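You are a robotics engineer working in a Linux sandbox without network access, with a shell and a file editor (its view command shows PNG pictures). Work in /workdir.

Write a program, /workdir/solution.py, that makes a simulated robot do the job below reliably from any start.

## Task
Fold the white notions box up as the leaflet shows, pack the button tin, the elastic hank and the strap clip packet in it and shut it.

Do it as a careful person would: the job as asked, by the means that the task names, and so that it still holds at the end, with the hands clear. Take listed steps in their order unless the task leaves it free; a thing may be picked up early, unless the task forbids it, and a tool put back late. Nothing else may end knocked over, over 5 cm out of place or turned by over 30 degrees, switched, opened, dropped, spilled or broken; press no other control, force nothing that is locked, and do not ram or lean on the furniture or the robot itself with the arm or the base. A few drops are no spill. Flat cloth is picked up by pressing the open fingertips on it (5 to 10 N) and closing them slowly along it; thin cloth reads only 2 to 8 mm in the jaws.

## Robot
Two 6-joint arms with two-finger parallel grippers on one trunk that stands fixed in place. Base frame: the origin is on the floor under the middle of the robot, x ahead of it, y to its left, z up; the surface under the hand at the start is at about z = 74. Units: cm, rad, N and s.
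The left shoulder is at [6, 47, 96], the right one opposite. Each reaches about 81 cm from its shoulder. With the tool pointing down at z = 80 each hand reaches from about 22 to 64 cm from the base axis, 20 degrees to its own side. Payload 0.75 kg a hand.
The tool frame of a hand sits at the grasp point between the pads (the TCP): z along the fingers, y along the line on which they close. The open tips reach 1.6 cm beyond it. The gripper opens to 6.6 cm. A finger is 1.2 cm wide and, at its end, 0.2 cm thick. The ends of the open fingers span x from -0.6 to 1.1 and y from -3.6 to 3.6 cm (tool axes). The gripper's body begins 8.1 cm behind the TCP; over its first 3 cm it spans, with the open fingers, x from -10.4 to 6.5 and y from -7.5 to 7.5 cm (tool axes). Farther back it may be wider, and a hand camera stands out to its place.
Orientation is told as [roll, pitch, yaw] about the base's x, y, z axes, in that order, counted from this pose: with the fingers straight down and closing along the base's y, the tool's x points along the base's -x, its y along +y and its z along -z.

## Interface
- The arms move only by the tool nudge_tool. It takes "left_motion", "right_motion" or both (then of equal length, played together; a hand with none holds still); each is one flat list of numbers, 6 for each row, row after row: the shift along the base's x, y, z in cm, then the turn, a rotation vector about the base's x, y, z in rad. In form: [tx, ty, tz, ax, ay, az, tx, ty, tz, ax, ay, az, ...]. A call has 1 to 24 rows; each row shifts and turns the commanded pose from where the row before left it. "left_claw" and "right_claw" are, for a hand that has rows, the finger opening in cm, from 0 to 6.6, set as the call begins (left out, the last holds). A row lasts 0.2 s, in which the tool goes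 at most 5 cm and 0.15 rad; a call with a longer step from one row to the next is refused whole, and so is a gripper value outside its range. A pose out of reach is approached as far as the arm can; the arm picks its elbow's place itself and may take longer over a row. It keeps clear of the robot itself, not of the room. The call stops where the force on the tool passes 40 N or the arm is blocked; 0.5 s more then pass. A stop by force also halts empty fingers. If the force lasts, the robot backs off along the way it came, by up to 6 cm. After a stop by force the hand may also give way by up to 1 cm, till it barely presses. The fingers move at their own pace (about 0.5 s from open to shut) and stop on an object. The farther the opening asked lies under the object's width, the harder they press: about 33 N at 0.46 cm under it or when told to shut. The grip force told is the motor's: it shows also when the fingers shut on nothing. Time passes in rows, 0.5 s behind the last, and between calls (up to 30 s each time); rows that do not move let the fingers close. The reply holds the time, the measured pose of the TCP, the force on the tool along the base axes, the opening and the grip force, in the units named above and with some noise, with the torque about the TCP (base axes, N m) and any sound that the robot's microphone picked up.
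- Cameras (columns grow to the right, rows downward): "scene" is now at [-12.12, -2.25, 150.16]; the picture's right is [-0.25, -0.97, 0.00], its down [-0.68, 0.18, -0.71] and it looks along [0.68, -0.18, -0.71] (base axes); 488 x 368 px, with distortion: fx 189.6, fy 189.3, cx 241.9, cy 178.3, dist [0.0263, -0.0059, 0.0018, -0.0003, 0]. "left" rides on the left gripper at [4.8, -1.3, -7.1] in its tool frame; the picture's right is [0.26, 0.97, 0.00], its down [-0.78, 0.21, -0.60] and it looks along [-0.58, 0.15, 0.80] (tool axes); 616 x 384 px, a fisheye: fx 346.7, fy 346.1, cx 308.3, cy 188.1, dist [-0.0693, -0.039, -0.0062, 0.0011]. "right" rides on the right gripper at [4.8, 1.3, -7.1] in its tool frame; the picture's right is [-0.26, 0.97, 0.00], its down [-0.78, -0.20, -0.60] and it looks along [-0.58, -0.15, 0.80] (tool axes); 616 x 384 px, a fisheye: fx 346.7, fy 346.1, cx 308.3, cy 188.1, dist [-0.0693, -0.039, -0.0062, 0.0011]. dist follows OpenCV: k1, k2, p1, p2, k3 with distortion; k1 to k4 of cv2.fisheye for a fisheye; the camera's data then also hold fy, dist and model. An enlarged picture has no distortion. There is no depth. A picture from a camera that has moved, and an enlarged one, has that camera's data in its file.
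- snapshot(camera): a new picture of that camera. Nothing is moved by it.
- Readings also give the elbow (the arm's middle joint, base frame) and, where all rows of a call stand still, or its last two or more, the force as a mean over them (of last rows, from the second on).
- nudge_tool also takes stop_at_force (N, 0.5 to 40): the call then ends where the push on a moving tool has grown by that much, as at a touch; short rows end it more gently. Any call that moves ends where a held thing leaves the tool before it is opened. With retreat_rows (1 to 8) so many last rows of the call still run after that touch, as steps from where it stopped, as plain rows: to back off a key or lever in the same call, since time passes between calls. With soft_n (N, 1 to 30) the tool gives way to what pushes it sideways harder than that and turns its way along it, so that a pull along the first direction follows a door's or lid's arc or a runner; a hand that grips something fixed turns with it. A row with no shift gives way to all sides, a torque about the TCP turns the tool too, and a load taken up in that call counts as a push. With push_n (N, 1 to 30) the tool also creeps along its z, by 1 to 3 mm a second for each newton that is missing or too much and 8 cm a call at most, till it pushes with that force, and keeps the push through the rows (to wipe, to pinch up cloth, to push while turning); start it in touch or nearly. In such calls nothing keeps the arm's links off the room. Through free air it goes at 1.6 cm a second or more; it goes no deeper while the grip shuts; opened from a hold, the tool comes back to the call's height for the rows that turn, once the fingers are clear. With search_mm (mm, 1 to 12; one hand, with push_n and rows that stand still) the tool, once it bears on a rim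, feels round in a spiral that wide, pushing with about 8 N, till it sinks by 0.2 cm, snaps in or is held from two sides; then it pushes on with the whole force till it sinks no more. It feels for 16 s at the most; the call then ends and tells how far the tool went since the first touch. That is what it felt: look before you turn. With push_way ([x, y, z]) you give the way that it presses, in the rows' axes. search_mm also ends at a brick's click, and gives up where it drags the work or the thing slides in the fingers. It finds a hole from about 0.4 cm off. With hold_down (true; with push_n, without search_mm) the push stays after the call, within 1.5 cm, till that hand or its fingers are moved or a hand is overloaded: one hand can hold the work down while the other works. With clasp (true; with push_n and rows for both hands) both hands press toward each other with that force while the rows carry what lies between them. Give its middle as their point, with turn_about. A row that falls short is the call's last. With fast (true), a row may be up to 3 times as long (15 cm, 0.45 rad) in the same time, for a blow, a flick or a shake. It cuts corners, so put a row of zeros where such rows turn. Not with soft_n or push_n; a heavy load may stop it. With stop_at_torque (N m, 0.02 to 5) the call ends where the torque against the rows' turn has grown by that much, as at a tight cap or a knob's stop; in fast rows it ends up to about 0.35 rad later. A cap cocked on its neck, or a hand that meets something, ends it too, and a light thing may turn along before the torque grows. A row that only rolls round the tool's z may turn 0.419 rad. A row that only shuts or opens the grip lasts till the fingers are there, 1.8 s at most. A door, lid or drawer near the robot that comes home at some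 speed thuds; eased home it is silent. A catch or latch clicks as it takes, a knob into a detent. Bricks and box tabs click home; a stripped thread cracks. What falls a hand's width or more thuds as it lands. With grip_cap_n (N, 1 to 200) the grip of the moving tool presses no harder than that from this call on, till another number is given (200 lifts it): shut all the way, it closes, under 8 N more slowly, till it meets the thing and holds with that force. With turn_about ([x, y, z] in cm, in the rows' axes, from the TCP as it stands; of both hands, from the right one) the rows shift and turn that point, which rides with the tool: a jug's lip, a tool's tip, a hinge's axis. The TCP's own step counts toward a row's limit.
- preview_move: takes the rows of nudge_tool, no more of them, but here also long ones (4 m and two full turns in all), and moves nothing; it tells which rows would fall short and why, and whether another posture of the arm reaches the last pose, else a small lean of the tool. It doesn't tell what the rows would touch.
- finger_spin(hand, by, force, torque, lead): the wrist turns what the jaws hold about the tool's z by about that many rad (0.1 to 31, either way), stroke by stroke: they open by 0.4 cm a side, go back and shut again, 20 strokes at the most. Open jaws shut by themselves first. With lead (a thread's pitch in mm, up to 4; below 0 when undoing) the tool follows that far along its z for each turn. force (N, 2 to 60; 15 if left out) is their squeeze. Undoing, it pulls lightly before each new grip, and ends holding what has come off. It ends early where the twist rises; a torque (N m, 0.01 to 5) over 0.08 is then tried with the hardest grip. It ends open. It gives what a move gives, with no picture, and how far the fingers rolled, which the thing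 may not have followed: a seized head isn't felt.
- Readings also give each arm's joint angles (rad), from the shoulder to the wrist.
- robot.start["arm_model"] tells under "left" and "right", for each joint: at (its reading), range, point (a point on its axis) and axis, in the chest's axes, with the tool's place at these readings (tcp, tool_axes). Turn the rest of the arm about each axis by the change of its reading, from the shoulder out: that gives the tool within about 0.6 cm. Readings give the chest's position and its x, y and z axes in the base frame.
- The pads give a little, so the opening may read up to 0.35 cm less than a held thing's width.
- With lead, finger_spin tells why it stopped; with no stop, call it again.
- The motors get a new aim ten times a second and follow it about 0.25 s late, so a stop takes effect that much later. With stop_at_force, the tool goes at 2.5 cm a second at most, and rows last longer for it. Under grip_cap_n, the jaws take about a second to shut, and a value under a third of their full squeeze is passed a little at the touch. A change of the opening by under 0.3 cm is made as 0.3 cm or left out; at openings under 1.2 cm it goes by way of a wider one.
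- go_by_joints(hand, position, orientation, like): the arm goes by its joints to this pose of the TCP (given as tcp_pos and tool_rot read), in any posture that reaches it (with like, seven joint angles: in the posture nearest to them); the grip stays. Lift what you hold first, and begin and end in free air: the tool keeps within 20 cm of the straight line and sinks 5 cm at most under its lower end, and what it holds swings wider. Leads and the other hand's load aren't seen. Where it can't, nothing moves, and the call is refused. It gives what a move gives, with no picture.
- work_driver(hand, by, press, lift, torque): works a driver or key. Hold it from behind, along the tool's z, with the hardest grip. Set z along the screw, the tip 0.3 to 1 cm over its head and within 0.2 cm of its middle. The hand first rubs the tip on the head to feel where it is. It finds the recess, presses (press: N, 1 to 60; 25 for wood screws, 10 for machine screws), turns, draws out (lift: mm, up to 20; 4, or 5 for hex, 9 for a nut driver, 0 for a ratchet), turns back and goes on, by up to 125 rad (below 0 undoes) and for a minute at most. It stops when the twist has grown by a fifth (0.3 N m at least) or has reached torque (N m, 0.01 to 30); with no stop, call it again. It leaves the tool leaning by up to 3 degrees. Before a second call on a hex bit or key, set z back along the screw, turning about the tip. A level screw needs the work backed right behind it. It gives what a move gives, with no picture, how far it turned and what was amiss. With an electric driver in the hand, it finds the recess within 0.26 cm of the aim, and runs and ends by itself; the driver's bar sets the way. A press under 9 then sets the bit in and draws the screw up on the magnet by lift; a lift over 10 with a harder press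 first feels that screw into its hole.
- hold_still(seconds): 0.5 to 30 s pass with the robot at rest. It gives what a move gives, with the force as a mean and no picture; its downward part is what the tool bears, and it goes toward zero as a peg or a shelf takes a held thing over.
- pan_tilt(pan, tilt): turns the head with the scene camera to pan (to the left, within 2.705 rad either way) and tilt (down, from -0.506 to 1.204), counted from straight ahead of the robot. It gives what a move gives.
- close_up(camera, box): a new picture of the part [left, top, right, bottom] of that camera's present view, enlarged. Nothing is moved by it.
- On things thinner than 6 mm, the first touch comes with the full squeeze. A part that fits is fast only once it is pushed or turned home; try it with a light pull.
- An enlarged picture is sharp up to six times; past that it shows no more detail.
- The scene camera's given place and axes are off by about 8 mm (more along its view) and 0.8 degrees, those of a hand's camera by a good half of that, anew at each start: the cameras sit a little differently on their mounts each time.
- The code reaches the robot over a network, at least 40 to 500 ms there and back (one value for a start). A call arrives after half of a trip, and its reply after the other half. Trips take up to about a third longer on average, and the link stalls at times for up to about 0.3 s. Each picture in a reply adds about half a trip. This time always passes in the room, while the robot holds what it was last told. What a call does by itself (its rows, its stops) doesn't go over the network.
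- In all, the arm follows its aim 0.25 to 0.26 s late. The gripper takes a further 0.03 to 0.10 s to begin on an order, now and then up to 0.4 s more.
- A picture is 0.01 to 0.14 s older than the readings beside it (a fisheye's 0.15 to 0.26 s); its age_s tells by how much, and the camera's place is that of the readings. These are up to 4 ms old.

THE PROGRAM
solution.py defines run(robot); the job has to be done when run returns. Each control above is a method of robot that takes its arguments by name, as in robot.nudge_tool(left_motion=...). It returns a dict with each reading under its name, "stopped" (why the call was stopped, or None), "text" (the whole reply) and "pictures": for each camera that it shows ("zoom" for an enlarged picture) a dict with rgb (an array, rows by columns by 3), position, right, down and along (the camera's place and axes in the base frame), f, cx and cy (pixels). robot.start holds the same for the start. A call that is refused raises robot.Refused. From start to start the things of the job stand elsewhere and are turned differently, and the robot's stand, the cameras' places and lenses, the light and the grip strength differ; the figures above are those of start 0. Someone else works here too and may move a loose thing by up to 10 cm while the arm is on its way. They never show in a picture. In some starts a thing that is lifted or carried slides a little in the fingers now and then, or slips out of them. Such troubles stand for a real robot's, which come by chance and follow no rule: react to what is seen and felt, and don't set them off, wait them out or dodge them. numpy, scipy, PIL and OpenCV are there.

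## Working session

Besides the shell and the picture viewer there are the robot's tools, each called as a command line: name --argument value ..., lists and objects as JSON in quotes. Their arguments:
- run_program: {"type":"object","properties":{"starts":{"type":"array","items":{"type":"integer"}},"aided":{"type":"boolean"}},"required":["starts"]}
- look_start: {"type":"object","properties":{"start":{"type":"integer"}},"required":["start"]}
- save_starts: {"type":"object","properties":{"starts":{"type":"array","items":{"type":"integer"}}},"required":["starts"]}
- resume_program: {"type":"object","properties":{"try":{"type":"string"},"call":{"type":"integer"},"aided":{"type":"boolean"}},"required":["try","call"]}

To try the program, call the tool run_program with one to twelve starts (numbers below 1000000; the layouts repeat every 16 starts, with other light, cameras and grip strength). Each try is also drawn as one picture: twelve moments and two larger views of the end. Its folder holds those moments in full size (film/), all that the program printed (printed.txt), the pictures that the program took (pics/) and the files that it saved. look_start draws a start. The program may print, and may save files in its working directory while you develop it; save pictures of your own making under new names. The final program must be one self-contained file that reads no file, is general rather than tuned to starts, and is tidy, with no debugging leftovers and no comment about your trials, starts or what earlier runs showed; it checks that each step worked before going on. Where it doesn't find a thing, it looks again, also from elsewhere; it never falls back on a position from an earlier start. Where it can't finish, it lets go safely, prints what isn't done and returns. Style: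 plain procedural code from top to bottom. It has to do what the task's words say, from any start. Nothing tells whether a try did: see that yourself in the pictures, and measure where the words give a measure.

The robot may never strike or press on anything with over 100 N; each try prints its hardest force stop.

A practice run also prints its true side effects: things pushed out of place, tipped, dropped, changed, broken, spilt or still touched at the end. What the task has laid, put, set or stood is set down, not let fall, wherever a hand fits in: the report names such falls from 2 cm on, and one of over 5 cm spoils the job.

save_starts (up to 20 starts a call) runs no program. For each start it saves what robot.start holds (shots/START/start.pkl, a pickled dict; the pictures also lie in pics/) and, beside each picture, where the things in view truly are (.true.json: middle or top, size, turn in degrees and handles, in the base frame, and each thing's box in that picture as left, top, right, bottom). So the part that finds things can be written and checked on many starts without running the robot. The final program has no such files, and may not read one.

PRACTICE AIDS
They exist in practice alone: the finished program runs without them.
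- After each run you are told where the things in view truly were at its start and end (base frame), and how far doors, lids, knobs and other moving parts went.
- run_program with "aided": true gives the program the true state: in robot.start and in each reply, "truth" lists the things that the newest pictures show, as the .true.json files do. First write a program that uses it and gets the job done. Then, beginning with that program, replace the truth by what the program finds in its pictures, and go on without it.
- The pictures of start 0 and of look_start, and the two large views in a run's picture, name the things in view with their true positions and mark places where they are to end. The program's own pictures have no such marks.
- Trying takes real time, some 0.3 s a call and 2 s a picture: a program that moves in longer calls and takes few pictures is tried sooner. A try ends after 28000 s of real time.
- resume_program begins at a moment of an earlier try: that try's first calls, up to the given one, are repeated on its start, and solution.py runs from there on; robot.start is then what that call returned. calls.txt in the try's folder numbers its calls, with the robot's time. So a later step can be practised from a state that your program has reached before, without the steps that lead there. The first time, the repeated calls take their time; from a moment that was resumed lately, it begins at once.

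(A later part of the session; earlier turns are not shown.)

```bash
cd /workdir; cat src/d_vision.py
```

```text
# ---------------------------------------------------------------- cameras

MOUNT_AT = np.array([4.82, 1.28, -7.09])
MOUNT_AXES = np.array([[-0.2560, 0.9667, 0.0], [-0.7758, -0.2054, -0.5966], [-0.5767, -0.1528, 0.8026]]).T


def project(cam, points):
    """Pixels of points of the base frame."""
    d = np.atleast_2d(points) - cam['position']
    x, y, z = d @ cam['right'], d @ cam['down'], d @ cam['along']
    k = cam.get('dist')
    if cam.get('model') == 'fisheye':
        r = np.hypot(x, y) + 1e-12
        t = np.minimum(np.arctan2(r, z), 1.25)
        scale = t * (1 + k[0] * t ** 2 + k[1] * t ** 4 + k[2] * t ** 6 + k[3] * t ** 8) / r
        u, v = x * scale, y * scale
    else:
        u, v = x / z, y / z
        if cam.get('model') == 'radial':
            r2 = u * u + v * v
            scale = 1 + k[0] * r2 + k[1] * r2 ** 2 + k[4] * r2 ** 3
            u, v = (u * scale + 2 * k[2] * u * v + k[3] * (r2 + 2 * u * u),
                    v * scale + k[2] * (r2 + 2 * v * v) + 2 * k[3] * u * v)
    return np.column_stack([cam['cx'] + cam['f'] * u, cam['cy'] + cam.get('fy', cam['f']) * v])


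def placed(picture, position, axes):
    return dict(picture, position=position, right=axes[:, 0], down=axes[:, 1], along=axes[:, 2])


def in_view(cam, points, border=4):
    rows, cols = cam['rgb'].shape[:2]
    u, v = project(cam, points).T
    d = points - cam['position']
    ahead = d @ cam['along'] > 0.52 * np.linalg.norm(d, axis=1)
    return ahead & (u > border) & (u < cols - 1 - border) & (v > border) & (v < rows - 1 - border)


def hidden_by(solid, eye, points, margin):
    """Which of the sight lines to the points pass through the convex solid."""
    planes = ConvexHull(solid).equations
    start = planes[:, :3] @ eye + planes[:, 3] - margin
    rate = (points - eye) @ planes[:, :3].T
    t = -start / np.where(np.abs(rate) < 1e-9, 1e-9, rate)
    return np.where(rate < 0, t, 0).max(1).clip(0) < np.where(rate >= 0, t, 1).min(1).clip(None, 1)


def finger_solids(width):
    return [np.array([(x, side * (y + width / 2), z) for x, y, z in FINGER]) for side in (-1, 1)]


def robot_solids(hand):
    """Convex pieces of an arm and its hand, as they stand now."""
    p, R, _, points = chain(hand, read_joints(hand) + offset(hand))
    solids = [np.array(s) @ R.T + p for s in finger_solids(opening(hand)) + HAND_BODY]
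    cube = np.array(block((-4, 4), (-4, 4), (-4, 4)))
    return solids + [np.vstack([points[a] + cube, points[b] + cube]) for a, b in ((1, 2), (2, 4))]


def shade(picture, blur=0.7):
    return np.log(cv2.GaussianBlur(picture['rgb'].astype(np.float32).mean(2), (0, 0), blur) + 8)


def find_edges(image, at, normal, reach):
    """Along each normal, the best step from light to dark: its offset, its height and its light side."""
    offsets = np.arange(-reach - 2, reach + 2.1, 0.5)
    q = at[:, None] + offsets[None, :, None] * normal[:, None]
    line = map_coordinates(image, [q[..., 1], q[..., 0]], order=1, mode='nearest')
    drop, offsets = line[:, :-4] - line[:, 4:], offsets[2:-2]
    peak = (drop[:, 1:-1] >= drop[:, :-2]) & (drop[:, 1:-1] >= drop[:, 2:])
    k = (peak * np.minimum(drop[:, 1:-1], 0.35) * np.exp(-0.5 * (offsets[1:-1] / reach) ** 2)).argmax(1) + 1
    i = np.arange(len(k))
    a, b, c = drop[i, k - 1], drop[i, k], drop[i, k + 1]
    between = 0.5 * np.clip(0.5 * (a - c) / (a - 2 * b + c - 1e-9), -1, 1)
    return offsets[k] + between, b * peak[i, k - 1], line[i, k - 1]


def edge_normals(cam, points, along, out):
    """Pixels of edge points and the normals there that point to the outer side."""
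    at = project(cam, points)
    tangent = project(cam, points + 0.01 * along) - at
    normal = np.column_stack([tangent[:, 1], -tangent[:, 0]]) / (np.linalg.norm(tangent, axis=1)[:, None] + 1e-12)
    return at, normal * np.sign(((project(cam, points + 0.01 * out) - at) * normal).sum(1))[:, None]


def finger_edges(width):
    """Points on the outline of the open fingertips in the tool frame, and the ways along and into them."""
    points, along, inward = [], [], []
    for side in (-1, 1):
        for start, way, length, into in (((0.785, width / 2 + 0.2, 1.6), (0.229, 0.349, -1), 2.6, (-1, 0, 0)),
                                         ((-0.183, width / 2, 1.6), (-0.344, 0.09, -1), 2.6, (0, 1, 0)),
                                         ((-0.183, width / 2, 1.6), (1, 0, 0), 0.97, (0, 1, 0))):
            flip = np.array([1, side, 1])
            for t in np.arange(0.15, length - 0.1, 0.12):
                points.append(flip * (np.array(start) + t * np.array(way)))
                along.append(flip * way)
                inward.append(flip * into)
    return np.array(points), np.array(along), np.array(inward)


def find_mount(hand, picture):
    """Where the hand's camera sits, from the outline of the open fingers; None if that isn't clear."""
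    flip = np.diag([1.0, 1.0 if hand == 'right' else -1.0, 1.0])
    axes = flip @ MOUNT_AXES @ np.diag([flip[1, 1], 1.0, 1.0])
    points, along, inward = finger_edges(opening(hand))
    image = shade(picture)
    prior = np.diag(1 / np.array([0.3, 0.3, 0.7, 0.005, 0.005, 0.007]) ** 2)

    def camera(e):
        return placed(picture, flip @ MOUNT_AT + axes @ e[:3], axes @ turn(e[3:]))

    best = (0.6, None)
    for depth in (0.0, 1.0, -1.0):
        e = np.array([0, 0, depth, 0, 0, 0])
        for reach in (30, 18, 10, 5, 3, 2):
            at, normal = edge_normals(camera(e), points, along, inward)
            found, height, _ = find_edges(image, at, normal, reach)
            target, scale = at + found[:, None] * normal, max(0.5, reach / 4)
            for _ in range(3):
                miss, *nudged = [((project(camera(e + d), points) - target) * normal).sum(1)
                                 for d in [np.zeros(6), *(1e-5 * np.eye(6))]]
                J = (np.array(nudged) - miss).T / 1e-5
                weight = (height > 0.12) / (scale ** 2 + miss ** 2)
                e = e - np.linalg.solve(J.T @ (weight[:, None] * J) + prior, J.T @ (weight * miss) + prior @ e)
        share = np.mean((height > 0.12) & (np.abs(miss) < 1))
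        if share > best[0]:
            best = (share, (camera(e)['position'], axes @ turn(e[3:])))
    return best[1]


def take(camera):
    """A picture, with what is needed to work out where it was taken from."""
    picture = dict(note(S.robot.snapshot(camera=camera))['pictures'][camera], source=camera)
    picture['solids'] = [s for hand in HANDS if hand != camera for s in robot_solids(hand)]
    if camera == 'scene':
        S.overview = picture
    else:
        picture.update(joints=read_joints(camera), width=opening(camera))
    return picture


def take_close(centre, half_width):
    """An enlarged picture from the head camera, round a point of the base frame."""
    cam = camera_of(S.overview, S.x)[0]
    u, v = project(cam, centre)[0]
    w = half_width * cam['f'] / ((centre - cam['position']) @ cam['along'])
    rows, cols = cam['rgb'].shape[:2]
    u, v = np.clip(u, w, cols - w), np.clip(v, 0.75 * w, rows - 0.75 * w)
    box = [int(u - w), int(v - 0.75 * w), int(u + w), int(v + 0.75 * w)]
    picture = dict(note(S.robot.close_up(camera='scene', box=box))['pictures']['zoom'], source='scene')
    picture['solids'] = [s for hand in HANDS for s in robot_solids(hand)]
    return picture


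def camera_of(picture, x, slack=0.0):
    """The camera of a picture as it truly stood, the own fingers before it, and the axes of its errors."""
    hand = picture['source']
    if hand == 'scene':
        position = picture['position'] + x[HEAD][:3]
        axes = turn(x[HEAD][3:]) @ np.column_stack([picture['right'], picture['down'], picture['along']])
        return placed(picture, position, axes), [], (np.eye(3), np.tile(position, (3, 1)))
    p, R, axes, points = chain(hand, picture['joints'] + x[OFFSET[hand]] + slack)
    at, mount = S.arm[hand].mount
    return placed(picture, p + R @ at, R @ mount), [s @ R.T + p for s in finger_solids(picture['width'])], (axes, points)


# ---------------------------------------------------------------- seeing the box

SLACK = np.radians([0.12, 0.15, 0.25, 0.25, 0.3, 0.3])


def box_edges(picture, x, slack, margin):
    """The visible edge points: their numbers, places on their panels, pixels and outward normals."""
    cam, fingers, _ = camera_of(picture, x, slack)
    frames = panel_frames(x[PLACE], x[FOLDS])
    local, seen = seen_edges(frames, cam['position'])
    points = carried(frames, EDGE_PANEL, local)
    seen &= in_view(cam, points)
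    for solid in fingers:
        seen &= ~hidden_by(solid, cam['position'], points, margin)
    for solid in picture['solids']:
        seen &= ~hidden_by(solid, cam['position'], points, margin + 0.2)
    which = np.flatnonzero(seen)
    Rs = frames[0][EDGE_PANEL[which]]
    out = np.einsum('nij,nj->ni', Rs, EDGE_OUT[which])
    return (which, local[which], *edge_normals(cam, points[which], np.cross(out, Rs[:, :, 2]), out))


def edge_rates(picture, x, slack, which, local, normal):
    """Pixels of edge points, how they move along their normals with each unknown, and pixels per cm."""
    cam, _, (axes, pivots) = camera_of(picture, x, slack)
    frames = panel_frames(x[PLACE], x[FOLDS])
    panels = EDGE_PANEL[which]
    points = carried(frames, panels, local)
    at = project(cam, points)
    slope = np.column_stack([((project(cam, points + 1e-3 * e) - at) * normal).sum(1) * 1e3 for e in np.eye(3)])

    def about(axes, pivots):
        return np.einsum('nki,ni->nk', np.cross(axes[None], points[:, None] - pivots[None]), slope)

    J = np.zeros((len(points), len(x) + 6))
    J[:, :2] = slope[:, :2]
    J[:, 2:3] = about(UP[None], frames[1][:1])
    hinges = np.einsum('kij,kj->ki', frames[0], HINGE)
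    J[:, FOLDS] = about(hinges, carried(frames, np.arange(len(NAMES)), PIVOT)) * CARRIES[panels]
    if picture['source'] == 'scene':
        J[:, HEAD] = -np.hstack([slope, about(axes, pivots)])
    else:
        J[:, OFFSET[picture['source']]] = J[:, -6:] = -about(axes, pivots)
    return at, J, np.linalg.norm(slope, axis=1)


def fit_box(picture, start, reach):
    """Fit the belief to a picture from a first guess, searching this many pixels for each edge."""
    size = len(S.x)
    mean = np.r_[S.x, np.zeros(6)]
    prior = np.zeros((size + 6, size + 6))
    prior[:size, :size] = np.linalg.inv(S.cov)
    prior[size:, size:] = np.diag(SLACK ** -2)
    z = np.r_[start, np.zeros(6)]
    image = shade(picture)
    lit = np.percentile(image, 97) - 1.2
    fit = SimpleNamespace(share=0.0, count=0, score=-np.inf, picture=picture)
    for reach in [r for r in (40, 30, 20, 12, 8, 5, 3, 2, 2) if r <= reach]:
        which, local, at, normal = box_edges(picture, z[:size], z[size:], 0.1 + 0.01 * reach)
        if len(which) < 25:
            return fit
        found, height, light = find_edges(image, at, normal, reach)
        target, clear = at + found[:, None] * normal, (height > 0.12) & (light > lit)
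        for _ in range(3):
            at, J, zoom = edge_rates(picture, z[:size], z[size:], which, local, normal)
            miss = ((at - target) * normal).sum(1)
            spread = np.hypot(max(0.4, reach / 4), 0.025 * zoom)
            weight = clear / (spread ** 2 + miss ** 2) / 6
            information = J.T @ (weight[:, None] * J) + prior
            z = z - np.linalg.solve(information, J.T @ (weight * miss) + prior @ (z - mean))
    fit.x, fit.slack, fit.cov = z[:size], z[size:], np.linalg.inv(information)[:size, :size]
    fit.which, fit.at, fit.good = which, at, clear & (np.abs(miss) < 2 * spread)
    fit.share, fit.count = fit.good.mean(), fit.good.sum()
    fit.surprise = np.sqrt((z - mean) @ prior @ (z - mean))
    fit.score = fit.count - (~fit.good).sum() - fit.surprise ** 2
    return fit


def shows(fit, name):
    """Whether a fit rests on enough edge points of a panel and of those that hang on it."""
    good = fit.good[CARRIES[EDGE_PANEL[fit.which], NAMES.index(name)]]
    return good.sum() >= 6 and good.mean() > 0.6


def best_fit(picture, names=(), tries=14):
    """The best of several fits, which start from guesses strewn as widely as the belief allows."""
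    strew = np.linalg.cholesky(S.cov) @ np.random.default_rng(0).standard_normal((len(S.x), tries))
    best = None
    for n in range(tries):
        fit = fit_box(picture, S.x + strew[:, n] * (n > 0), 30)
        if best is None or fit.score > best.score:
            best = fit
        if best.share > 0.88 and best.surprise < 4 and all(shows(best, name) for name in names):
            break
    return best


def accept(fit):
    S.x, S.cov = fit.x, fit.cov
    if fit.picture['source'] != 'scene':
        S.arm[fit.picture['source']].slack = fit.slack


GRID = 0.5
GRID_CORNER = np.array([5.0, -65.0])
GRID_SHAPE = (150, 260)


def from_above(cam, image, level):
    """An image resampled on a grid at this height: rows run along x, columns along y."""
    cells = np.indices(GRID_SHAPE).reshape(2, -1).T * GRID + GRID_CORNER
    pixels = project(cam, np.column_stack([cells, np.full(len(cells), level)])).astype(np.float32)
    return cv2.remap(image, pixels.reshape(*GRID_SHAPE, 2), None, cv2.INTER_LINEAR)


def cover(shapes, eye, level):
    """The cells of the grid that these outlines cover for the eye."""
    mask = np.zeros(GRID_SHAPE, np.uint8)
    for points in shapes:
        flat = eye[:2] + (points - eye)[:, :2] * ((level - eye[2]) / (points[:, 2:] - eye[2]))
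        cells = ((flat - GRID_CORNER) / GRID)[:, ::-1]
        cv2.fillConvexPoly(mask, cv2.convexHull((cells * 16).astype(np.int32)), 1, shift=4)
    return mask


def box_outlines(place):
    Rs, ts = panel_frames(place, S.x[FOLDS])
    return [np.array(PANELS[name][3]) @ Rs[k][:, :2].T + ts[k] for k, name in enumerate(NAMES)]


def search_box(picture, swing, within):
    """The place at which the box's outline matches a picture of the head camera best."""
    cam, level = camera_of(picture, S.x)[0], TABLE + 2 * HALF
    image = from_above(cam, shade(picture), level)
    dark, light = np.percentile(image[50:100, 70:190], [25, 85])
    image = np.clip((image - (dark + light) / 2) / (light - dark), -0.35, 0.35)
    image[cover(picture['solids'], cam['position'], level) > 0] = 0
    spectrum = np.fft.rfft2(image)
    shifts = np.stack(np.meshgrid(*[np.fft.fftfreq(n, 1 / n) * GRID for n in GRID_SHAPE], indexing='ij'), -1)
    best = (-np.inf, None)
    for yaw in S.x[2] + np.radians(np.arange(-swing, swing + 1, 2.0)):
        mask = cover(box_outlines(np.r_[S.x[:2], yaw]), cam['position'], level).astype(np.float32)
        rim = mask - cv2.GaussianBlur(mask, (0, 0), 3)
        score = np.fft.irfft2(spectrum * np.conj(np.fft.rfft2(rim)), GRID_SHAPE)
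        score[np.linalg.norm(shifts, axis=2) > within] = -np.inf
        if score.max() > best[0]:
            best = (score.max(), np.r_[S.x[:2] + shifts.reshape(-1, 2)[score.argmax()], yaw])
    return best[1]


def find_box(names=(), swing=30, within=14):
    """Find the box with the head camera, wherever near its last place it now lies."""
    S.x[PLACE] = search_box(take('scene'), swing, within)
    loosen(2.0)
    fit = best_fit(take_close(at_box([0, -7, 0]), 32), names)
    if fit.share < 0.6 or fit.count < 60:
        return False
    accept(fit)
    return True


def look(camera, *names):
    """Bring the belief up to date from a new picture; tells whether the box and these folds were seen."""
    picture = take(camera) if camera in HANDS else take_close(*camera)
    fit = best_fit(picture, names)
    if fit.share < 0.78:
        before = S.x.copy(), S.cov.copy()
        again = best_fit(picture, names) if find_box(names) else fit
        if again.score > fit.score:
            fit = again
        else:
            S.x, S.cov = before
    if fit.share < 0.6 or fit.count < 40:
        return False
    accept(fit)
    return all(shows(fit, name) for name in names)
```

```bash
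cd /workdir; cat src/e_start.py src/f_crease.py dev/dbg.py dev/e16.py dev/e15.py
```

```text
# ---------------------------------------------------------------- getting about

SIGN = {'left': 1, 'right': -1}
SHOULDER = {hand: np.array([6.0, 47.0 * SIGN[hand], 96.0]) for hand in HANDS}
WORK_PLACE = np.array([38.0, 3.5, 0.0])


def leaning(hand, point, lean):
    """Tool axes that lean by this many degrees towards the hand's shoulder, with the wrist not rolled."""
    away = unit((point - SHOULDER[hand]) * [1, 1, 0])
    return tool_axes(away * np.sin(np.radians(lean)) - UP * np.cos(np.radians(lean)), np.cross(UP, away))


def tip_pose(point, R):
    return point - R @ TIP, R


def raised(pose, by):
    return pose[0] + by * UP, pose[1]


def rise(hand, height):
    """Go straight up until the fingertips are this high over the table."""
    pose = pose_aimed(hand)
    missing = TABLE + height - (pose[0] + pose[1] @ TIP)[2]
    if missing > 0.3:
        glide(hand, [raised(pose, missing)], 2.0, push=0)
        in_free_air(hand)


def go(hand, pose, claw=None, height=9.0):
    """Swing the hand to a pose in free air by way of this height, over whatever stands between."""
    rise(hand, height)
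    missing = max(0.0, TABLE + height - (pose[0] + pose[1] @ TIP)[2])
    stopped = travel({hand: raised(pose, missing)}, None if claw is None else {hand: claw})
    if missing and not stopped:
        stopped = glide(hand, [pose], 2.0)
        in_free_air(hand)
    if stopped:
        raise Trouble(f'the {hand} hand was stopped on its way')


def park(*hands):
    for hand in hands:
        rise(hand, 9.0)
    travel({hand: (np.array([28.0, 36.0 * SIGN[hand], 100.0]), tool_axes(-UP, [0, 1, 0])) for hand in hands})


# ---------------------------------------------------------------- getting ready

def get_ready():
    """Find the blank, and learn from looks at it where each hand truly is."""
    travel({hand: (np.array([28.0, 36.0 * SIGN[hand], 100.0]), tool_axes(-UP, [0, 1, 0])) for hand in HANDS},
           dict.fromkeys(HANDS, OPEN))
    for pan in (0.0, 0.25, -0.25):
        note(S.robot.pan_tilt(pan=pan, tilt=0.9))
        S.x[PLACE] = 42.0, 3.0, 0.0
        if find_box(swing=70, within=25):
            break
    else:
        raise Trouble('the flat box is not to be seen')
    for hand in HANDS:
        s, seen = SIGN[hand], 0
        for point, fingers, closing in (([36, 8 * s, 94], [0.15, -0.25 * s, -1], [s, 0.6, 0]),
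                                        ([36, 4 * s, 84], [0.2, -0.35 * s, -1], [s, 0.6, 0]),
                                        ([33, 6 * s, 82], [0.05, -0.1 * s, -1], [0, 1, 0]),
                                        ([40, 4 * s, 82], [0.3, -0.5 * s, -1], [s, -0.4, 0])):
            travel({hand: tip_pose(np.array(point, float), tool_axes(fingers, closing))})
            if S.arm[hand].mount is None:
                S.arm[hand].mount = find_mount(hand, take(hand))
            seen += S.arm[hand].mount is not None and look(hand)
        if seen < 2:
            raise Trouble(f'the {hand} hand does not see the box')
        park(hand)


def slide_blank(goal):
    """Press a fingertip of each hand on the flat blank and slide it to where both reach all of it."""
    spots = {'left': np.array([0.0, 6.0, 0.0]), 'right': np.array([0.0, -20.0, 0.0])}

    def spot(hand, place):
        return turn(UP * place[2]) @ spots[hand] + [*place[:2], TABLE + 2 * HALF]

    def paths(points, pace):
        return {hand: line_path(hand, [tip_pose(p, axes[hand]) for p in points[hand]], pace) for hand in HANDS}

    for _ in range(5):
        start = S.x[PLACE].copy()
        if np.linalg.norm(start[:2] - goal[:2]) < 1.0 and abs(start[2] - goal[2]) < 0.06:
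            return
        axes = {hand: easiest(hand, [leaning(hand, spot(hand, start), lean) for lean in (0, 8, 16, 24, 32)],
                              lambda R: [tip_pose(spot(hand, place), R) for place in (start, goal)]) for hand in HANDS}
        travel({hand: tip_pose(spot(hand, start) + 5 * UP, axes[hand]) for hand in HANDS}, dict.fromkeys(HANDS, 0.0))
        loosen(0.2)
        if not look((at_box([0, -7, 0]), 32)) or np.linalg.norm(S.x[:2] - start[:2]) > 1.5:
            continue
        start = S.x[PLACE].copy()
        steps = int(max(np.linalg.norm(goal[:2] - start[:2]), 20 * abs(goal[2] - start[2])) / 0.7) + 2
        drive(paths({hand: [spot(hand, start)] for hand in HANDS}, 1.0))
        drive(paths({hand: [spot(hand, p) for p in [start] * 2 + list(np.linspace(start, goal, steps))]
                     for hand in HANDS}, 3.0), pushes=dict.fromkeys(HANDS, -5 * UP))
        for _ in range(2):
            aimed = {hand: pose_aimed(hand)[0] + axes[hand] @ TIP for hand in HANDS}
            drive(paths({hand: [aimed[hand] + (spot(hand, goal) - tip_now(hand)) * [1, 1, 0]] for hand in HANDS}, 0.5))
        drive(paths({hand: [spot(hand, goal)] * 2 + [spot(hand, goal) + 5 * UP] for hand in HANDS}, 1.5),
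              pushes=dict.fromkeys(HANDS, 0))
        for hand in HANDS:
            in_free_air(hand)
        S.x[PLACE] = goal
        loosen(2.0)
        look((at_box([0, -7, 0]), 32))
    raise Trouble('the flat box does not slide into reach')
# ---------------------------------------------------------------- creasing with one hand

KEPT = 0.6
MOST_ROLL = 36.0


def frames_now():
    return panel_frames(S.x[PLACE], S.x[FOLDS])


def on_panel(name, point):
    """Where a point of the flat blank, given with its height over the card's middle, now is."""
    Rs, ts = frames_now()
    return Rs[NAMES.index(name)] @ np.asarray(point, float) + ts[NAMES.index(name)]


def section(job):
    """Where the hand meets a crease, on the table, and the level way out across it."""
    point = at_box([*job.at, 0])
    return point, box_axes() @ np.r_[PANELS[job.name][2], 0.0]


def chord(job):
    """How far the edge that is pushed lies from the crease, and at what angle."""
    point, out = section(job)
    edge = on_panel(job.edge_on, np.r_[job.at + job.reach * np.array(PANELS[job.name][2]), 0.0]) - point - HALF * UP
    return np.linalg.norm(edge), np.degrees(np.arctan2(edge[2], edge @ out))


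def edge_at(length, angle):
    """A panel's outer corner in the section across its crease: outwards and up from the table."""
    c, s = np.cos(np.radians(angle)), np.sin(np.radians(angle))
    return np.array([length * c + HALF * s, HALF + length * s - HALF * c])


def gap_for(length, inward, roll, angle):
    """The opening at which the outer finger holds a panel at this angle, by its face or else by its tip."""
    way, face, flat = (np.array([np.cos(a), np.sin(a)]) for a in np.radians([roll, roll - 5, angle - 90]))
    inner = np.array([-inward, 2 * HALF]) + 0.1 * way
    if angle < 85 + roll:
        return (edge_at(length, angle) - inner) @ face / (way @ face)
    return (HALF - (inner - [0, HALF]) @ flat) / (way @ flat)


def crease_pose(job, inward, height, roll, width):
    """The pose with the inner fingertip this far inside the crease and the hand rolled inwards about it."""
    point, out = section(job)
    closing = box_axes() @ np.r_[job.closing, 0.0]
    R = turn(np.cross(out, UP) * np.radians(roll)) @ tool_axes(-UP, closing) @ turn([0, np.radians(job.pitch), 0])
    corner = [TIP[0] - 0.5 * np.sign(job.pitch), -np.sign(closing @ out) * (width / 2 + 0.1), TIP[2]]
    return point - inward * out + height * UP - R @ corner, R


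def work(hand, poses, pace=1.0, claw=None, push=None, **options):
    """Glide on the card. Card that slips from between the fingers is no reason to stop."""
    stopped = glide(hand, poses, pace, claw, push, **options)
    if stopped and 'left the tool' in stopped:
        stopped = glide(hand, poses[-1:] * 2, pace, claw, push, **options)
    return stopped


def stroke(job, goal):
    """Hold the card down with one fingertip and fold the panel towards the goal with the other.

    The fingers pinch the panel's edge and the hand rolls inwards; a panel that then stands steeply enough is folded
    further by shutting them. Returns the angle that this should have reached.
    """
    hand, (length, start) = job.hand, chord(job)
    inward = min(length + 0.3, 6.15 - edge_at(length, start)[0])
    first_roll = -2.5 if start < 8 else 0.0
    lean_on = -15 * UP - 4 * section(job)[1]

    def pose(roll, width, height=2 * HALF):
        return crease_pose(job, inward, height, roll, width)

    def rolled(angle):
        span = edge_at(length, angle) + [inward, -2 * HALF]
        width = np.sqrt(span @ span - up_finger ** 2)
        return np.degrees(np.arctan2(span[1], span[0]) - np.arctan2(up_finger, width)), width

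    up_finger = (edge_at(length, start) + [inward, -2 * HALF]) @ [-np.sin(np.radians(first_roll)), 1]
    up_finger = min(up_finger, 2.2)
    angle = max(a for a in np.arange(start, max(start + 1, min(goal, 110))) if a == start or rolled(a)[0] < MOST_ROLL)
    roll, width = rolled(angle)
    work(hand, [pose(first_roll, OPEN, 5.0), pose(first_roll, OPEN, 1.2)], 1.5, OPEN)
    in_free_air(hand)
    settle(hand, pose(first_roll, OPEN, 1.2))
    work(hand, [pose(first_roll, OPEN)], 0.6)
    work(hand, [pose(first_roll, OPEN)] * 3, push=-15 * UP)
    trace(job,'down')
    work(hand, [pose(first_roll, rolled(start)[1])] * 3, 1.0, width - 0.6, lean_on, grip_cap_n=20)
    trace(job,f'pinch plan a={inward:.1f} {start:.0f}->{angle:.0f} roll {roll:.0f} w {width:.2f}')
    work(hand, [pose(*step) for step in np.linspace((first_roll, opening(hand)), (roll, width - 0.2), 8)], 3.0)
    trace(job,'rolled')
    if goal > angle + 8 and angle - roll > 42:
        angle, width = goal, gap_for(length, inward, roll, goal)
        steps = np.linspace(opening(hand), width, max(2, int((opening(hand) - width) / 0.5)))
        work(hand, [pose(roll, w) for w in steps[1:]] + [pose(roll, width)] * 2, 3.0, width - 0.1)
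        trace(job,f'shut {width:.2f}')
    note(S.robot.hold_still(seconds=12 if angle > 60 else 3))
    trace(job,'held',True)
    width = opening(hand)
    if width < 3.5:
        width += 1.5
        work(hand, [pose(roll, width)], 3.0, width, -10 * UP)
    width = min(OPEN, width + 1.5)
    work(hand, [pose(roll - 10, width)], 3.0, width, -7 * UP)
    work(hand, [pose(first_roll, OPEN)], 3.0, OPEN, -4 * UP)
    trace(job,'open')
    work(hand, [pose(first_roll, OPEN)] * 2 + [pose(first_roll, OPEN, 5.5)], 1.5, push=0)
    in_free_air(hand)
    return angle


def look_at_crease(job, *names):
    """See a crease from over it or, failing that, from higher up or from the head."""
    for height, roll in ((5.5, 0), (10.0, 12), (15.0, -8)):
        if height > 6:
            work(job.hand, [crease_pose(job, 2.0, height, roll, OPEN)], 2.0)
        if look(job.hand, *names):
            return
    raise Trouble(f'the {job.name} is not to be seen')


def crease(job, least, goal):
    """Fold a panel so far beyond upright that it springs back to no less than the least angle."""
    job.pitch = 0
    job.pitch = easiest(job.hand, [0, -8, 8, -16, 16, -24, 24], lambda pitch: [
        crease_pose(SimpleNamespace(**{**vars(job), 'pitch': pitch}), inward, 0.3, roll, width)
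        for inward, roll, width in ((2.0, -2.5, OPEN), (3.0, MOST_ROLL / 2, 5.0), (4.0, MOST_ROLL, 2.0))])
    names = ancestors(job.edge_on)[:ancestors(job.edge_on).index(job.name) + 1]
    go(job.hand, crease_pose(job, 2.0, 5.5, 0, OPEN), OPEN)
    loosen(0.3)
    look_at_crease(job)
    for _ in range(8):
        start = chord(job)[1]
        if start >= least:
            return
        reached = stroke(job, goal)
        gain = max(0.0, min(0.5 * reached, start + 35) - start)
        for name in names:
            expect(name, fold(name) + gain / len(names), 12)
        loosen(0.7)
        look_at_crease(job, *names)
        if reached == goal and chord(job)[1] < start + 4:
            goal += 8
    raise Trouble(f'the {job.name} does not stay folded')


def crease_job(hand, name, at, reach, closing, edge_on=None):
    """The hand meets the crease at this point and closes this way; the edge that it pushes lies that far out."""
    return SimpleNamespace(hand=hand, name=name, at=np.array(at), reach=reach, closing=closing, edge_on=edge_on or name)
import pickle, time
np.set_printoptions(precision=2, suppress=True, linewidth=200)
TN={'far side':'left side','near side':'right side','far front ear':'left front ear','near front ear':'right front ear','far back ear':'left back ear','near back ear':'right back ear','far wing':'left lid wing','near wing':'right lid wing','flap':'lid flap'}
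D=SimpleNamespace(truth={},fresh=set(),n=0,calls=0)
_note=note
def note(r):
    D.calls+=1
    if r.get('truth') and r.get('pictures'):
        D.fresh=set()
        for t in r['truth']:
            n=t['name'].replace('white notions box','B'); D.truth[n]=t; D.fresh.add(n)
    if r.get('stopped'): print('   STOP',r['stopped'][:150])
    for l in r.get('text','').split('\n'):
        if l and not l.startswith(('stops so far','left_','right_','time_s','chest','head','left joints','right joints')) and l!='taken' and 'times; it has' not in l and not r.get('stopped'): print('   TEXT',l[:200])
    return _note(r)
def tfold(n):
    t=D.truth.get('B '+TN.get(n,n)); return t['now'] if t else 0.0
def tplace():
    t=D.truth['B']; return np.array([t['centre'][0],t['centre'][1],wrap(np.radians(t['yaw']-180))])
def angles(tag=''):
    if 'B' not in D.truth: return
    t=D.truth['B']
    print(f'[{D.calls-1}]',tag,' '.join(f"{n.replace(' ','_')}={tfold(n):.0f}{'' if 'B '+TN.get(n,n) in D.fresh else '?'}" for n in NAMES[1:] if abs(tfold(n))>.9),'| box',t['centre'],t['yaw'],t['tilt'])
def use_truth(doubt=1.0):
    for n in NAMES[1:]:
        if abs(tfold(n))>1 or abs(fold(n))>1: expect(n,tfold(n),doubt if 'B '+TN.get(n,n) in D.fresh else 6)
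def show(h,tag='',pt=TIP):
    p,R=pose_now(h); a=pose_aimed(h)
    print(f"[{D.calls-1}] {tag} {h} tip",in_box(p+R@pt),'off',(p+R@pt-a[0]-a[1]@pt)@box_axes(),'F',np.array(S.reading[h+'_force']).round(0),'w',opening(h))
def overlay(fit,name=None):
    im=fit.picture['rgb'][:,:,::-1].copy()
    if fit.count:
        for u,g in zip(fit.at,fit.good): cv2.circle(im,tuple(u.round().astype(int)),1,(0,0,255) if g else (255,128,0),-1)
    D.n+=1; cv2.imwrite(f'ov_{D.calls-1:03d}_{name or fit.picture["source"]}.jpg',im)
def report(fit,tag=''):
    overlay(fit)
    if fit.count: print(f'[{D.calls-1}] fit',tag,fit.picture['source'],f'share {fit.share:.2f} n {fit.count} sur {fit.surprise:.1f} place',fit.x[:2],f'{np.degrees(fit.x[2]):.1f}',' '.join(f"{n.replace(' ','_')}={np.degrees(fit.x[FOLDS][k]):.0f}" for k,n in enumerate(NAMES) if abs(fit.x[FOLDS][k])>.03))
    else: print('fit failed',tag)
def peek(pt=(0,0,2),half=14,tag=''):
    p=take_close(at_box(pt),half); angles(tag); return p
def dlook(h,reach=12,tag=''):
    p=take(h); use_truth(); f=fit_box(p,S.x,reach); report(f,tag)
    if f.share>.5: accept(f)
    return f
def setup(robot):
    S.robot=robot; note(robot.start); reset_belief(); S.arm={h:load_arm(h) for h in HANDS}
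    for h in HANDS: start_from_here(h)
def save_state(name='state'):
    pickle.dump((S.x,S.cov,S.arm,{k:v for k,v in S.__dict__.items() if k not in('robot','reading','x','cov','arm')},D.truth,D.calls),open(f'{name}.pkl','wb'))
def load_state(robot,path):
    S.robot=robot; S.x,S.cov,S.arm,rest,D.truth,D.calls=pickle.load(open(path,'rb')); S.__dict__.update(rest); D.calls-=1; note(robot.start)
    for a in S.arm.values():
        if not hasattr(a,'push'): a.push,a.bend=np.zeros(3),np.zeros(6)
def dcalib(robot):
    setup(robot)
    travel({h:(np.array([28,36*s,100.]),tool_axes([0,0,-1],[0,1,0])) for h,s in (('left',1),('right',-1))})
    note(robot.pan_tilt(pan=0.0,tilt=0.9)); take('scene')
    S.x[PLACE]=tplace()
    f=fit_box(take_close(at_box([0,-7,0]),32),S.x,30); report(f); accept(f)
    for h,s in (('left',1),('right',-1)):
        for k,(pt,fi,cl) in enumerate((([-3,4*s-3,10],[.2,-.35*s,-1],[s,.6,0]),([-6,6*s-4,8],[.05,-.1*s,-1],[0,1,0]),([0,4*s-4,8],[.3,-.5*s,-1],[s,-.4,0]))):
            travel({h:box_pose(pt,fi,cl)})
            p=take(h)
            if k==0: S.arm[h].mount=find_mount(h,p); print(S.arm[h].mount[0])
            f=fit_box(p,S.x,40); report(f); accept(f)
        travel({h:box_pose([-6,22*s,18],[0,0,-1],[s,.6,0])})
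        print(h,np.degrees(S.x[OFFSET[h]]))

_accept=accept
def accept(fit):
    _accept(fit); report(fit)
    if 'B' in D.truth:
        print('      truth',D.truth['B']['centre'][:2],D.truth['B']['yaw']-180,' '.join(f"{n.replace(' ','_')}={tfold(n):.0f}{'' if 'B '+TN.get(n,n) in D.fresh else '?'}" for n in NAMES[1:] if abs(tfold(n))>1.5))
_best_fit=best_fit
def best_fit(picture,names=(),tries=14):
    t=time.process_time(); x=(S.x.copy(),S.cov.copy()); f=_best_fit(picture,names,tries)
    ok=f.count and all(shows(f,n) for n in names)
    if f.share<.78 or not ok:
        print(f'[{D.calls-1}] POOR FIT {picture["source"]} share {f.share:.2f} n {f.count} shows {ok} t {time.process_time()-t:.1f}'); overlay(f,'poor')
    pickle.dump((picture,x,S.arm,names,{n:tfold(n) for n in NAMES[1:]},D.truth.get('B')),open(f'fit_{D.calls-1:03d}.pkl','wb'))
    return f
D.peek=False
def trace(job,tag,pk=False):
    h=job.hand; w=opening(h); p,R=pose_now(h); point,out=section(job); sd=-np.sign(R[:,1]@out)
    def sec(s):
        v=p+R@[.3-.5*np.sign(job.pitch),s*w/2,1.6]-point; return f'({v@out:.2f},{v[2]:.2f})'
    print(f'[{D.calls-1}]',tag,'in',sec(sd),'out',sec(-sd),'w',w,'grip',S.reading[h+'_grasp_force'],'F',np.array(S.reading[h+'_force']).round(0),'pitch',job.pitch)
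    if pk or D.peek: take_close(point,16); angles()
def run(robot):
    load_state(robot,'/workdir/runs/030_start10/state.pkl')
    crease(crease_job('left','near side',(-8.15,4),4.2,(1,0)),82,148)
    crease(crease_job('left','far side',(8.15,4),4.2,(1,0)),82,148)
    park('left')
    save_state(); print('saved at',D.calls-1)
def run(robot):
    setup(robot)
    get_ready()
    for h in HANDS: print(h,np.degrees(S.x[OFFSET[h]]))
    slide_blank(WORK_PLACE)
    park(*HANDS)
    save_state(); print('saved at',D.calls-1)
```

View /workdir/start0/pics/000_scene.png

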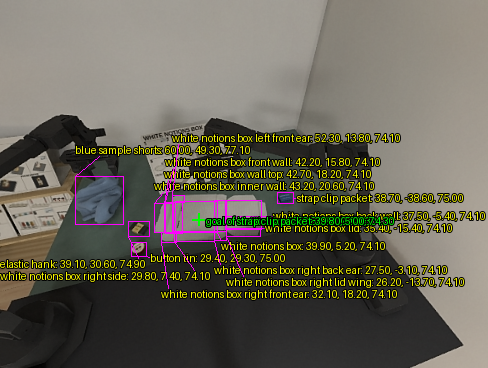

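```bash
cd /workdir; ls shots/0 shots/0/pics; python3 - <<'E'
import json,glob
f=glob.glob('shots/0/**/*scene*.true.json',recursive=True)[0]
d=json.load(open(f))
for t in (d if isinstance(d,list) else d.get('things',d)):
    print(json.dumps(t)[:420])
E
ls runs | tail -8; ls tmp | head -50
```

```text
shots/0:
pics
start.pkl

shots/0/pics:
000_left.json
000_left.png
000_left.true.json
000_right.json
000_right.png
000_right.true.json
000_scene.json
000_scene.png
000_scene.true.json
{"name": "white notions box", "centre": [39.9, 5.2, 74.1], "size": [16.3, 17.3, 0.3], "yaw": 168.0, "tilt": 0, "foot_top_z": [74.0, 74.3], "box": [175, 201, 217, 232]}
{"name": "button tin", "centre": [29.4, 29.3, 75.0], "size": [5.0, 5.0, 2.1], "yaw": -63.0, "tilt": 0, "foot_top_z": [74.0, 76.1], "box": [131, 242, 146, 256]}
{"name": "white notions box inside", "top": [39.8, 5.0, 74.3], "size": [13.6, 13.6], "yaw": 168.0}
{"name": "elastic hank", "centre": [39.1, 30.6, 74.9], "size": [7.8, 4.0, 1.8], "yaw": -125.0, "tilt": 0, "foot_top_z": [74.0, 75.8], "box": [128, 221, 149, 236]}
{"name": "strap clip packet", "centre": [38.7, -38.6, 75.0], "size": [6.2, 4.2, 2.0], "yaw": -89.0, "tilt": 0, "foot_top_z": [74.0, 76.0], "box": [277, 192, 293, 203]}
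{"name": "white notions box inner wall", "centre": [43.2, 20.6, 74.1], "handles": [[43.5, 21.9, 74.1]], "moves": "turns", "axis": [0.98, -0.21, 0.0], "pivot": [42.8, 18.5, 74.1], "now": 0.0, "shut_open": [90.0, 0.0], "box": [154, 203, 172, 232]}
{"name": "white notions box right back ear", "centre": [27.5, -3.1, 74.1], "handles": [[27.5, -5.0, 74.1]], "moves": "turns", "axis": [-0.98, 0.21, 0.0], "pivot": [27.9, -0.7, 74.1], "now": 0.0, "shut_open": [90.0, 0.0], "box": [214, 231, 226, 240]}
{"name": "white notions box wall top", "centre": [42.7, 18.2, 74.1], "moves": "turns", "axis": [0.98, -0.21, 0.0], "pivot": [42.6, 17.9, 74.1], "now": -0.0, "shut_open": [90.0, 0.0], "box": [164, 203, 173, 232]}
{"name": "white notions box right lid wing", "centre": [26.2, -13.7, 74.1], "handles": [[24.9, -14.4, 74.1]], "moves": "turns", "axis": [0.21, 0.98, 0.0], "pivot": [27.8, -13.8, 74.1], "now": 0.0, "shut_open": [90.0, 0.0], "box": [226, 228, 260, 236]}
{"name": "white notions box back wall", "centre": [37.5, -5.4, 74.1], "moves": "turns", "axis": [-0.98, 0.21, 0.0], "pivot": [38.0, -3.3, 74.1], "now": -0.0, "shut_open": [90.0, 0.0], "box": [214, 200, 226, 231]}
{"name": "white notions box front wall", "centre": [42.2, 15.8, 74.1], "moves": "turns", "axis": [0.98, -0.21, 0.0], "pivot": [41.7, 13.7, 74.1], "now": -0.0, "shut_open": [90.0, 0.0], "box": [165, 202, 182, 233]}
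{"name": "white notions box right side", "centre": [29.8, 7.4, 74.1], "moves": "turns", "axis": [0.21, 0.98, 0.0], "pivot": [31.9, 6.9, 74.1], "now": 0.0, "shut_open": [90.0, 0.0], "box": [174, 231, 214, 241]}
{"name": "white notions box lid", "centre": [35.4, -15.4, 74.1], "moves": "turns", "axis": [-0.98, 0.21, 0.0], "pivot": [37.1, -7.5, 74.1], "now": 0.0, "shut_open": [90.0, 0.0], "box": [225, 200, 261, 229]}
{"name": "white notions box right front ear", "centre": [32.1, 18.2, 74.1], "handles": [[33.0, 20.1, 74.1]], "moves": "turns", "axis": [0.98, -0.21, 0.0], "pivot": [31.5, 15.5, 74.1], "now": -0.0, "shut_open": [90.0, 0.0], "box": [161, 232, 176, 242]}
{"name": "blue sample shorts", "centre": [60.0, 49.3, 77.1], "corners": [[46.4, 45.5, 75.4], [67.2, 40.8, 80.7], [71.2, 51.8, 74.5], [57.2, 59.8, 74.9]], "top_z": 84.2, "own_corners": [[55.8, 45.3, 74.1], [68.5, 48.1, 74.2], [65.0, 53.0, 74.1], [51.4, 54.0, 74.1]], "lies_open": 0.23, "neck": [60.3, 60.1, 74.4], "box": [75, 176, 123, 224]}
{"name": "white notions box left front ear", "centre": [52.3, 13.8, 74.1], "handles": [[51.8, 16.0, 74.1]], "moves": "turns", "axis": [0.98, -0.21, 0.0], "pivot": [51.8, 11.1, 74.1], "now": -0.0, "shut_open": [90.0, 0.0], "box": [172, 195, 184, 202]}
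025_start10
026_start10
027_start10
028_start11
029_start10
029_start5
030_start10
031_start10
m.png
m2.png
scene0.png
scene1.png
x.png
```

```bash
cd /workdir; ls runs; ls runs/031_start10 | head -40; ls runs/00*/pics | head -30; cat dev/e13.py; cat dev/e11.py
```

```text
002_start1
003_start12
004_start10
005_start10
006_start10
007_start10
008_start10
008_start14
008_start8
009_start10
009_start3
010_start10
011_start10
012_start10
013_start10
013_start3
014_start10
014_start21
015_start10
016_start10
017_start10
018_start10
019_start10
020_start10
021_start10
022_start10
023_start10
024_start10
025_start10
026_start10
027_start10
028_start11
029_start10
029_start5
030_start10
031_start10
calls.txt
film
film.png
fit_048.pkl
fit_059.pkl
fit_070.pkl
fit_081.pkl
fit_094.pkl
fit_107.pkl
fit_109.pkl
fit_122.pkl
ov_048_left.jpg
ov_059_left.jpg
ov_070_left.jpg
ov_081_left.jpg
ov_094_left.jpg
ov_107_left.jpg
ov_107_poor.jpg
ov_109_left.jpg
ov_122_left.jpg
pics
printed.txt
solution.py
runs/002_start1/pics:
000_left.json
000_left.png
000_right.json
000_right.png
000_scene.json
000_scene.png

runs/003_start12/pics:
000_left.json
000_left.png
000_right.json
000_right.png
000_scene.json
000_scene.png
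003_scene.json
003_scene.png
004_zoom.json
004_zoom.png
005_zoom.json
005_zoom.png

runs/004_start10/pics:
000_left.json
000_left.png
000_right.json
000_right.png
000_scene.json
000_scene.png
003_scene.json
def crease_pose(name,along,inward,height,roll,width,side,pitch=0):
    """Pose with the inner fingertip this far inside a crease"""
    k=NAMES.index(name); Rs,ts=panel_frames(S.x[PLACE],S.x[FOLDS]); par=NAMES.index(PANELS[name][0])
    out=Rs[par]@np.r_[PANELS[name][2],0.]; out=unit(out*[1,1,0]); t=np.cross(out,UP)
    c=Rs[par]@PIVOT[k]+ts[par]; c[2]=TABLE
    R0=tool_axes(-UP,-out*side); R0=R0@turn([0,np.radians(pitch),0])
    R=turn(t*np.radians(roll))@R0
    return c+along*t-inward*out+(height+.5*abs(np.sin(np.radians(pitch))))*UP-R@[.3,side*(width/2+.1),1.6],R
def shf(h,tag,side):
    w=opening(h); p,R=pose_now(h)
    print(f'[{D.calls-1}]',tag,'in',in_box(p+R@[.3,side*w/2,1.6]),'out',in_box(p+R@[.3,-side*w/2,1.6]),'w',w,'grip',S.reading[h+'_grasp_force'],'F',np.array(S.reading[h+'_force']).round(0),np.array(S.reading[h+'_moment']))
def stroke(h,name,L,along,side,pitch,pk,squeeze=18,press=14,top=40,goal=200):
    P=lambda a,z,roll,w: crease_pose(name,along,a,z,roll,w,side,pitch)
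    def B(th): return np.array([L*np.cos(th)+.15*np.sin(th),.15+L*np.sin(th)-.15*np.cos(th)-.3])
    th0=np.radians(fold(name)); a=min(3,6.2-B(th0)[0]); r0=-2.5
    glide(h,[P(a,1.5,r0,6.6)],1.5,6.6); in_free_air(h); settle(h,P(a,1.5,r0,6.6))
    glide(h,[P(a,.3,r0,6.6)],.6); glide(h,[P(a,.3,r0,6.6)]*3,press=press); shf(h,'down',side)
    v=B(th0)+[a,0]; hB=np.linalg.norm(v)*np.sin(np.arctan2(v[1],v[0])-np.radians(r0))
    poses=[]
    for th in th0+np.radians(np.arange(0,100,8)):
        v=B(th)+[a,0]; w=np.sqrt(v@v-hB**2); phi=np.degrees(np.arctan2(v[1],v[0])-np.arctan2(hB,w))
        if phi>top or np.degrees(th)>goal: break
        poses.append(P(a,.3,phi,w)); last=(phi,w,np.degrees(th))
    print('plan',a,last)
    glide(h,[poses[0]]*3,1,last[1]-.8,grip_cap_n=squeeze); shf(h,'closed',side)
    glide(h,poses[1:],3); shf(h,'rolled',side); pk()
    glide(h,[P(a,.5,last[0]-10,6.6),P(a,1.0,last[0]-20,6.6),P(a,1.5,r0,6.6)],3,6.6,press=0); shf(h,'back',side); pk()
def run(robot):
    load_state(robot,'/workdir/runs/025_start10/state.pkl')
    h='left'; name='near side'; side=1; along=5; pitch=0
    pk=lambda: peek((-8,0,1),14)
    P=lambda a,z,roll,w: crease_pose(name,along,a,z,roll,w,side,pitch)
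    pitch=-22
    print(P(2,1,0,6.6)[1])
    def shut():
        glide(h,[P(2,1,0,6.6)],1,6.6); loosen(1.5); dlook(h,40)
        glide(h,[P(2,.3,0,6.6)],1)
        for w in (4,3,2,1,.3):
            glide(h,[P(min(2,w/2),.3,0,w)]*2,1,w if w>.5 else 0,press=6,grip_cap_n=200)
        shf(h,'shut',side)
    def free():
        glide(h,[P(.25,.3,0,0.3)],1); glide(h,[P(2,.5,0,6.6)],1,6.6,press=0); shf(h,'free',side); pk()
    shut()
    for phi in (30,38,44,48):
        glide(h,[P(.25,.3,phi,0.3)],1,press=8); shf(h,phi,side); pk()
    free()
    for hold in (1,2,4,8):
        shut(); glide(h,[P(.25,.3,44,0.3)],1,press=8); pk()
        for i in range(hold): note(robot.hold_still(seconds=15))
        print('held',hold*15,S.reading['time_s']); free()
def crease_pose(name,along,inward,height,roll,width,side,pitch=0):
    """Pose with the inner fingertip this far inside a crease"""
    k=NAMES.index(name); Rs,ts=panel_frames(S.x[PLACE],S.x[FOLDS]); par=NAMES.index(PANELS[name][0])
    out=Rs[par]@np.r_[PANELS[name][2],0.]; out=unit(out*[1,1,0]); t=np.cross(out,UP)
    c=Rs[par]@PIVOT[k]+ts[par]; c[2]=TABLE
    R0=tool_axes(-UP,-out*side); R0=R0@turn([0,np.radians(pitch),0])
    R=turn(t*np.radians(roll))@R0
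    return c+along*t-inward*out+(height+.5*abs(np.sin(np.radians(pitch))))*UP-R@[.3,side*(width/2+.1),1.6],R
def shf(h,tag,side):
    w=opening(h); p,R=pose_now(h)
    print(f'[{D.calls-1}]',tag,'in',in_box(p+R@[.3,side*w/2,1.6]),'out',in_box(p+R@[.3,-side*w/2,1.6]),'w',w,'grip',S.reading[h+'_grasp_force'],'F',np.array(S.reading[h+'_force']).round(0),np.array(S.reading[h+'_moment']))
def stroke(h,name,L,along,side,pitch,pk,squeeze=18,press=14,top=40,goal=200):
    P=lambda a,z,roll,w: crease_pose(name,along,a,z,roll,w,side,pitch)
    def B(th): return np.array([L*np.cos(th)+.15*np.sin(th),.15+L*np.sin(th)-.15*np.cos(th)-.3])
    th0=np.radians(fold(name)); a=min(3,6.2-B(th0)[0]); r0=-2.5
    glide(h,[P(a,1.5,r0,6.6)],1.5,6.6); in_free_air(h); settle(h,P(a,1.5,r0,6.6))
    glide(h,[P(a,.3,r0,6.6)],.6); glide(h,[P(a,.3,r0,6.6)]*3,press=press); shf(h,'down',side)
    v=B(th0)+[a,0]; hB=np.linalg.norm(v)*np.sin(np.arctan2(v[1],v[0])-np.radians(r0))
    poses=[]
    for th in th0+np.radians(np.arange(0,100,8)):
        v=B(th)+[a,0]; w=np.sqrt(v@v-hB**2); phi=np.degrees(np.arctan2(v[1],v[0])-np.arctan2(hB,w))
        if phi>top or np.degrees(th)>goal: break
        poses.append(P(a,.3,phi,w)); last=(phi,w,np.degrees(th))
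    print('plan',a,last)
    glide(h,[poses[0]]*3,1,last[1]-.8,grip_cap_n=squeeze); shf(h,'closed',side)
    glide(h,poses[1:],3); shf(h,'rolled',side); pk()
    glide(h,[P(a,.5,last[0]-10,6.6),P(a,1.0,last[0]-20,6.6),P(a,1.5,r0,6.6)],3,6.6,press=0); shf(h,'back',side); pk()
def run(robot):
    load_state(robot,'/workdir/runs/015_start10/state.pkl')
    h='left'; name='near side'; side=1; along=4; pitch=0
    pk=lambda: peek((-8,0,1),14)
    P=lambda a,z,roll,w: crease_pose(name,along,a,z,roll,w,side,pitch)
    travel({h:P(2,3,-2.5,6.6)},{h:6.6})
    loosen(1); dlook(h,40)
    for i in range(3):
        stroke(h,name,4.2,along,side,pitch,pk)
        loosen(1); dlook(h,40)
        if fold(name)>50: break
    a=6.0-4.2*np.cos(np.radians(fold(name)))
    glide(h,[P(2,.3,0,6.6)],.6)
    for w in (4,3,2,1,.3):
        glide(h,[P(min(2,w/2),.3,0,w)]*2,1,w if w>.5 else 0,press=6,grip_cap_n=200); shf(h,w,side); pk()
    for phi in (10,20,25,30):
        glide(h,[P(.25,.3,phi,0.3)],1,press=8); shf(h,phi,side); pk()
        glide(h,[P(1.2,.5,phi-20,2.5)],1,2.5,press=0); shf(h,'free',side); pk()
        glide(h,[P(.25,.3,phi-20,0.3)]*2,1,0)
```

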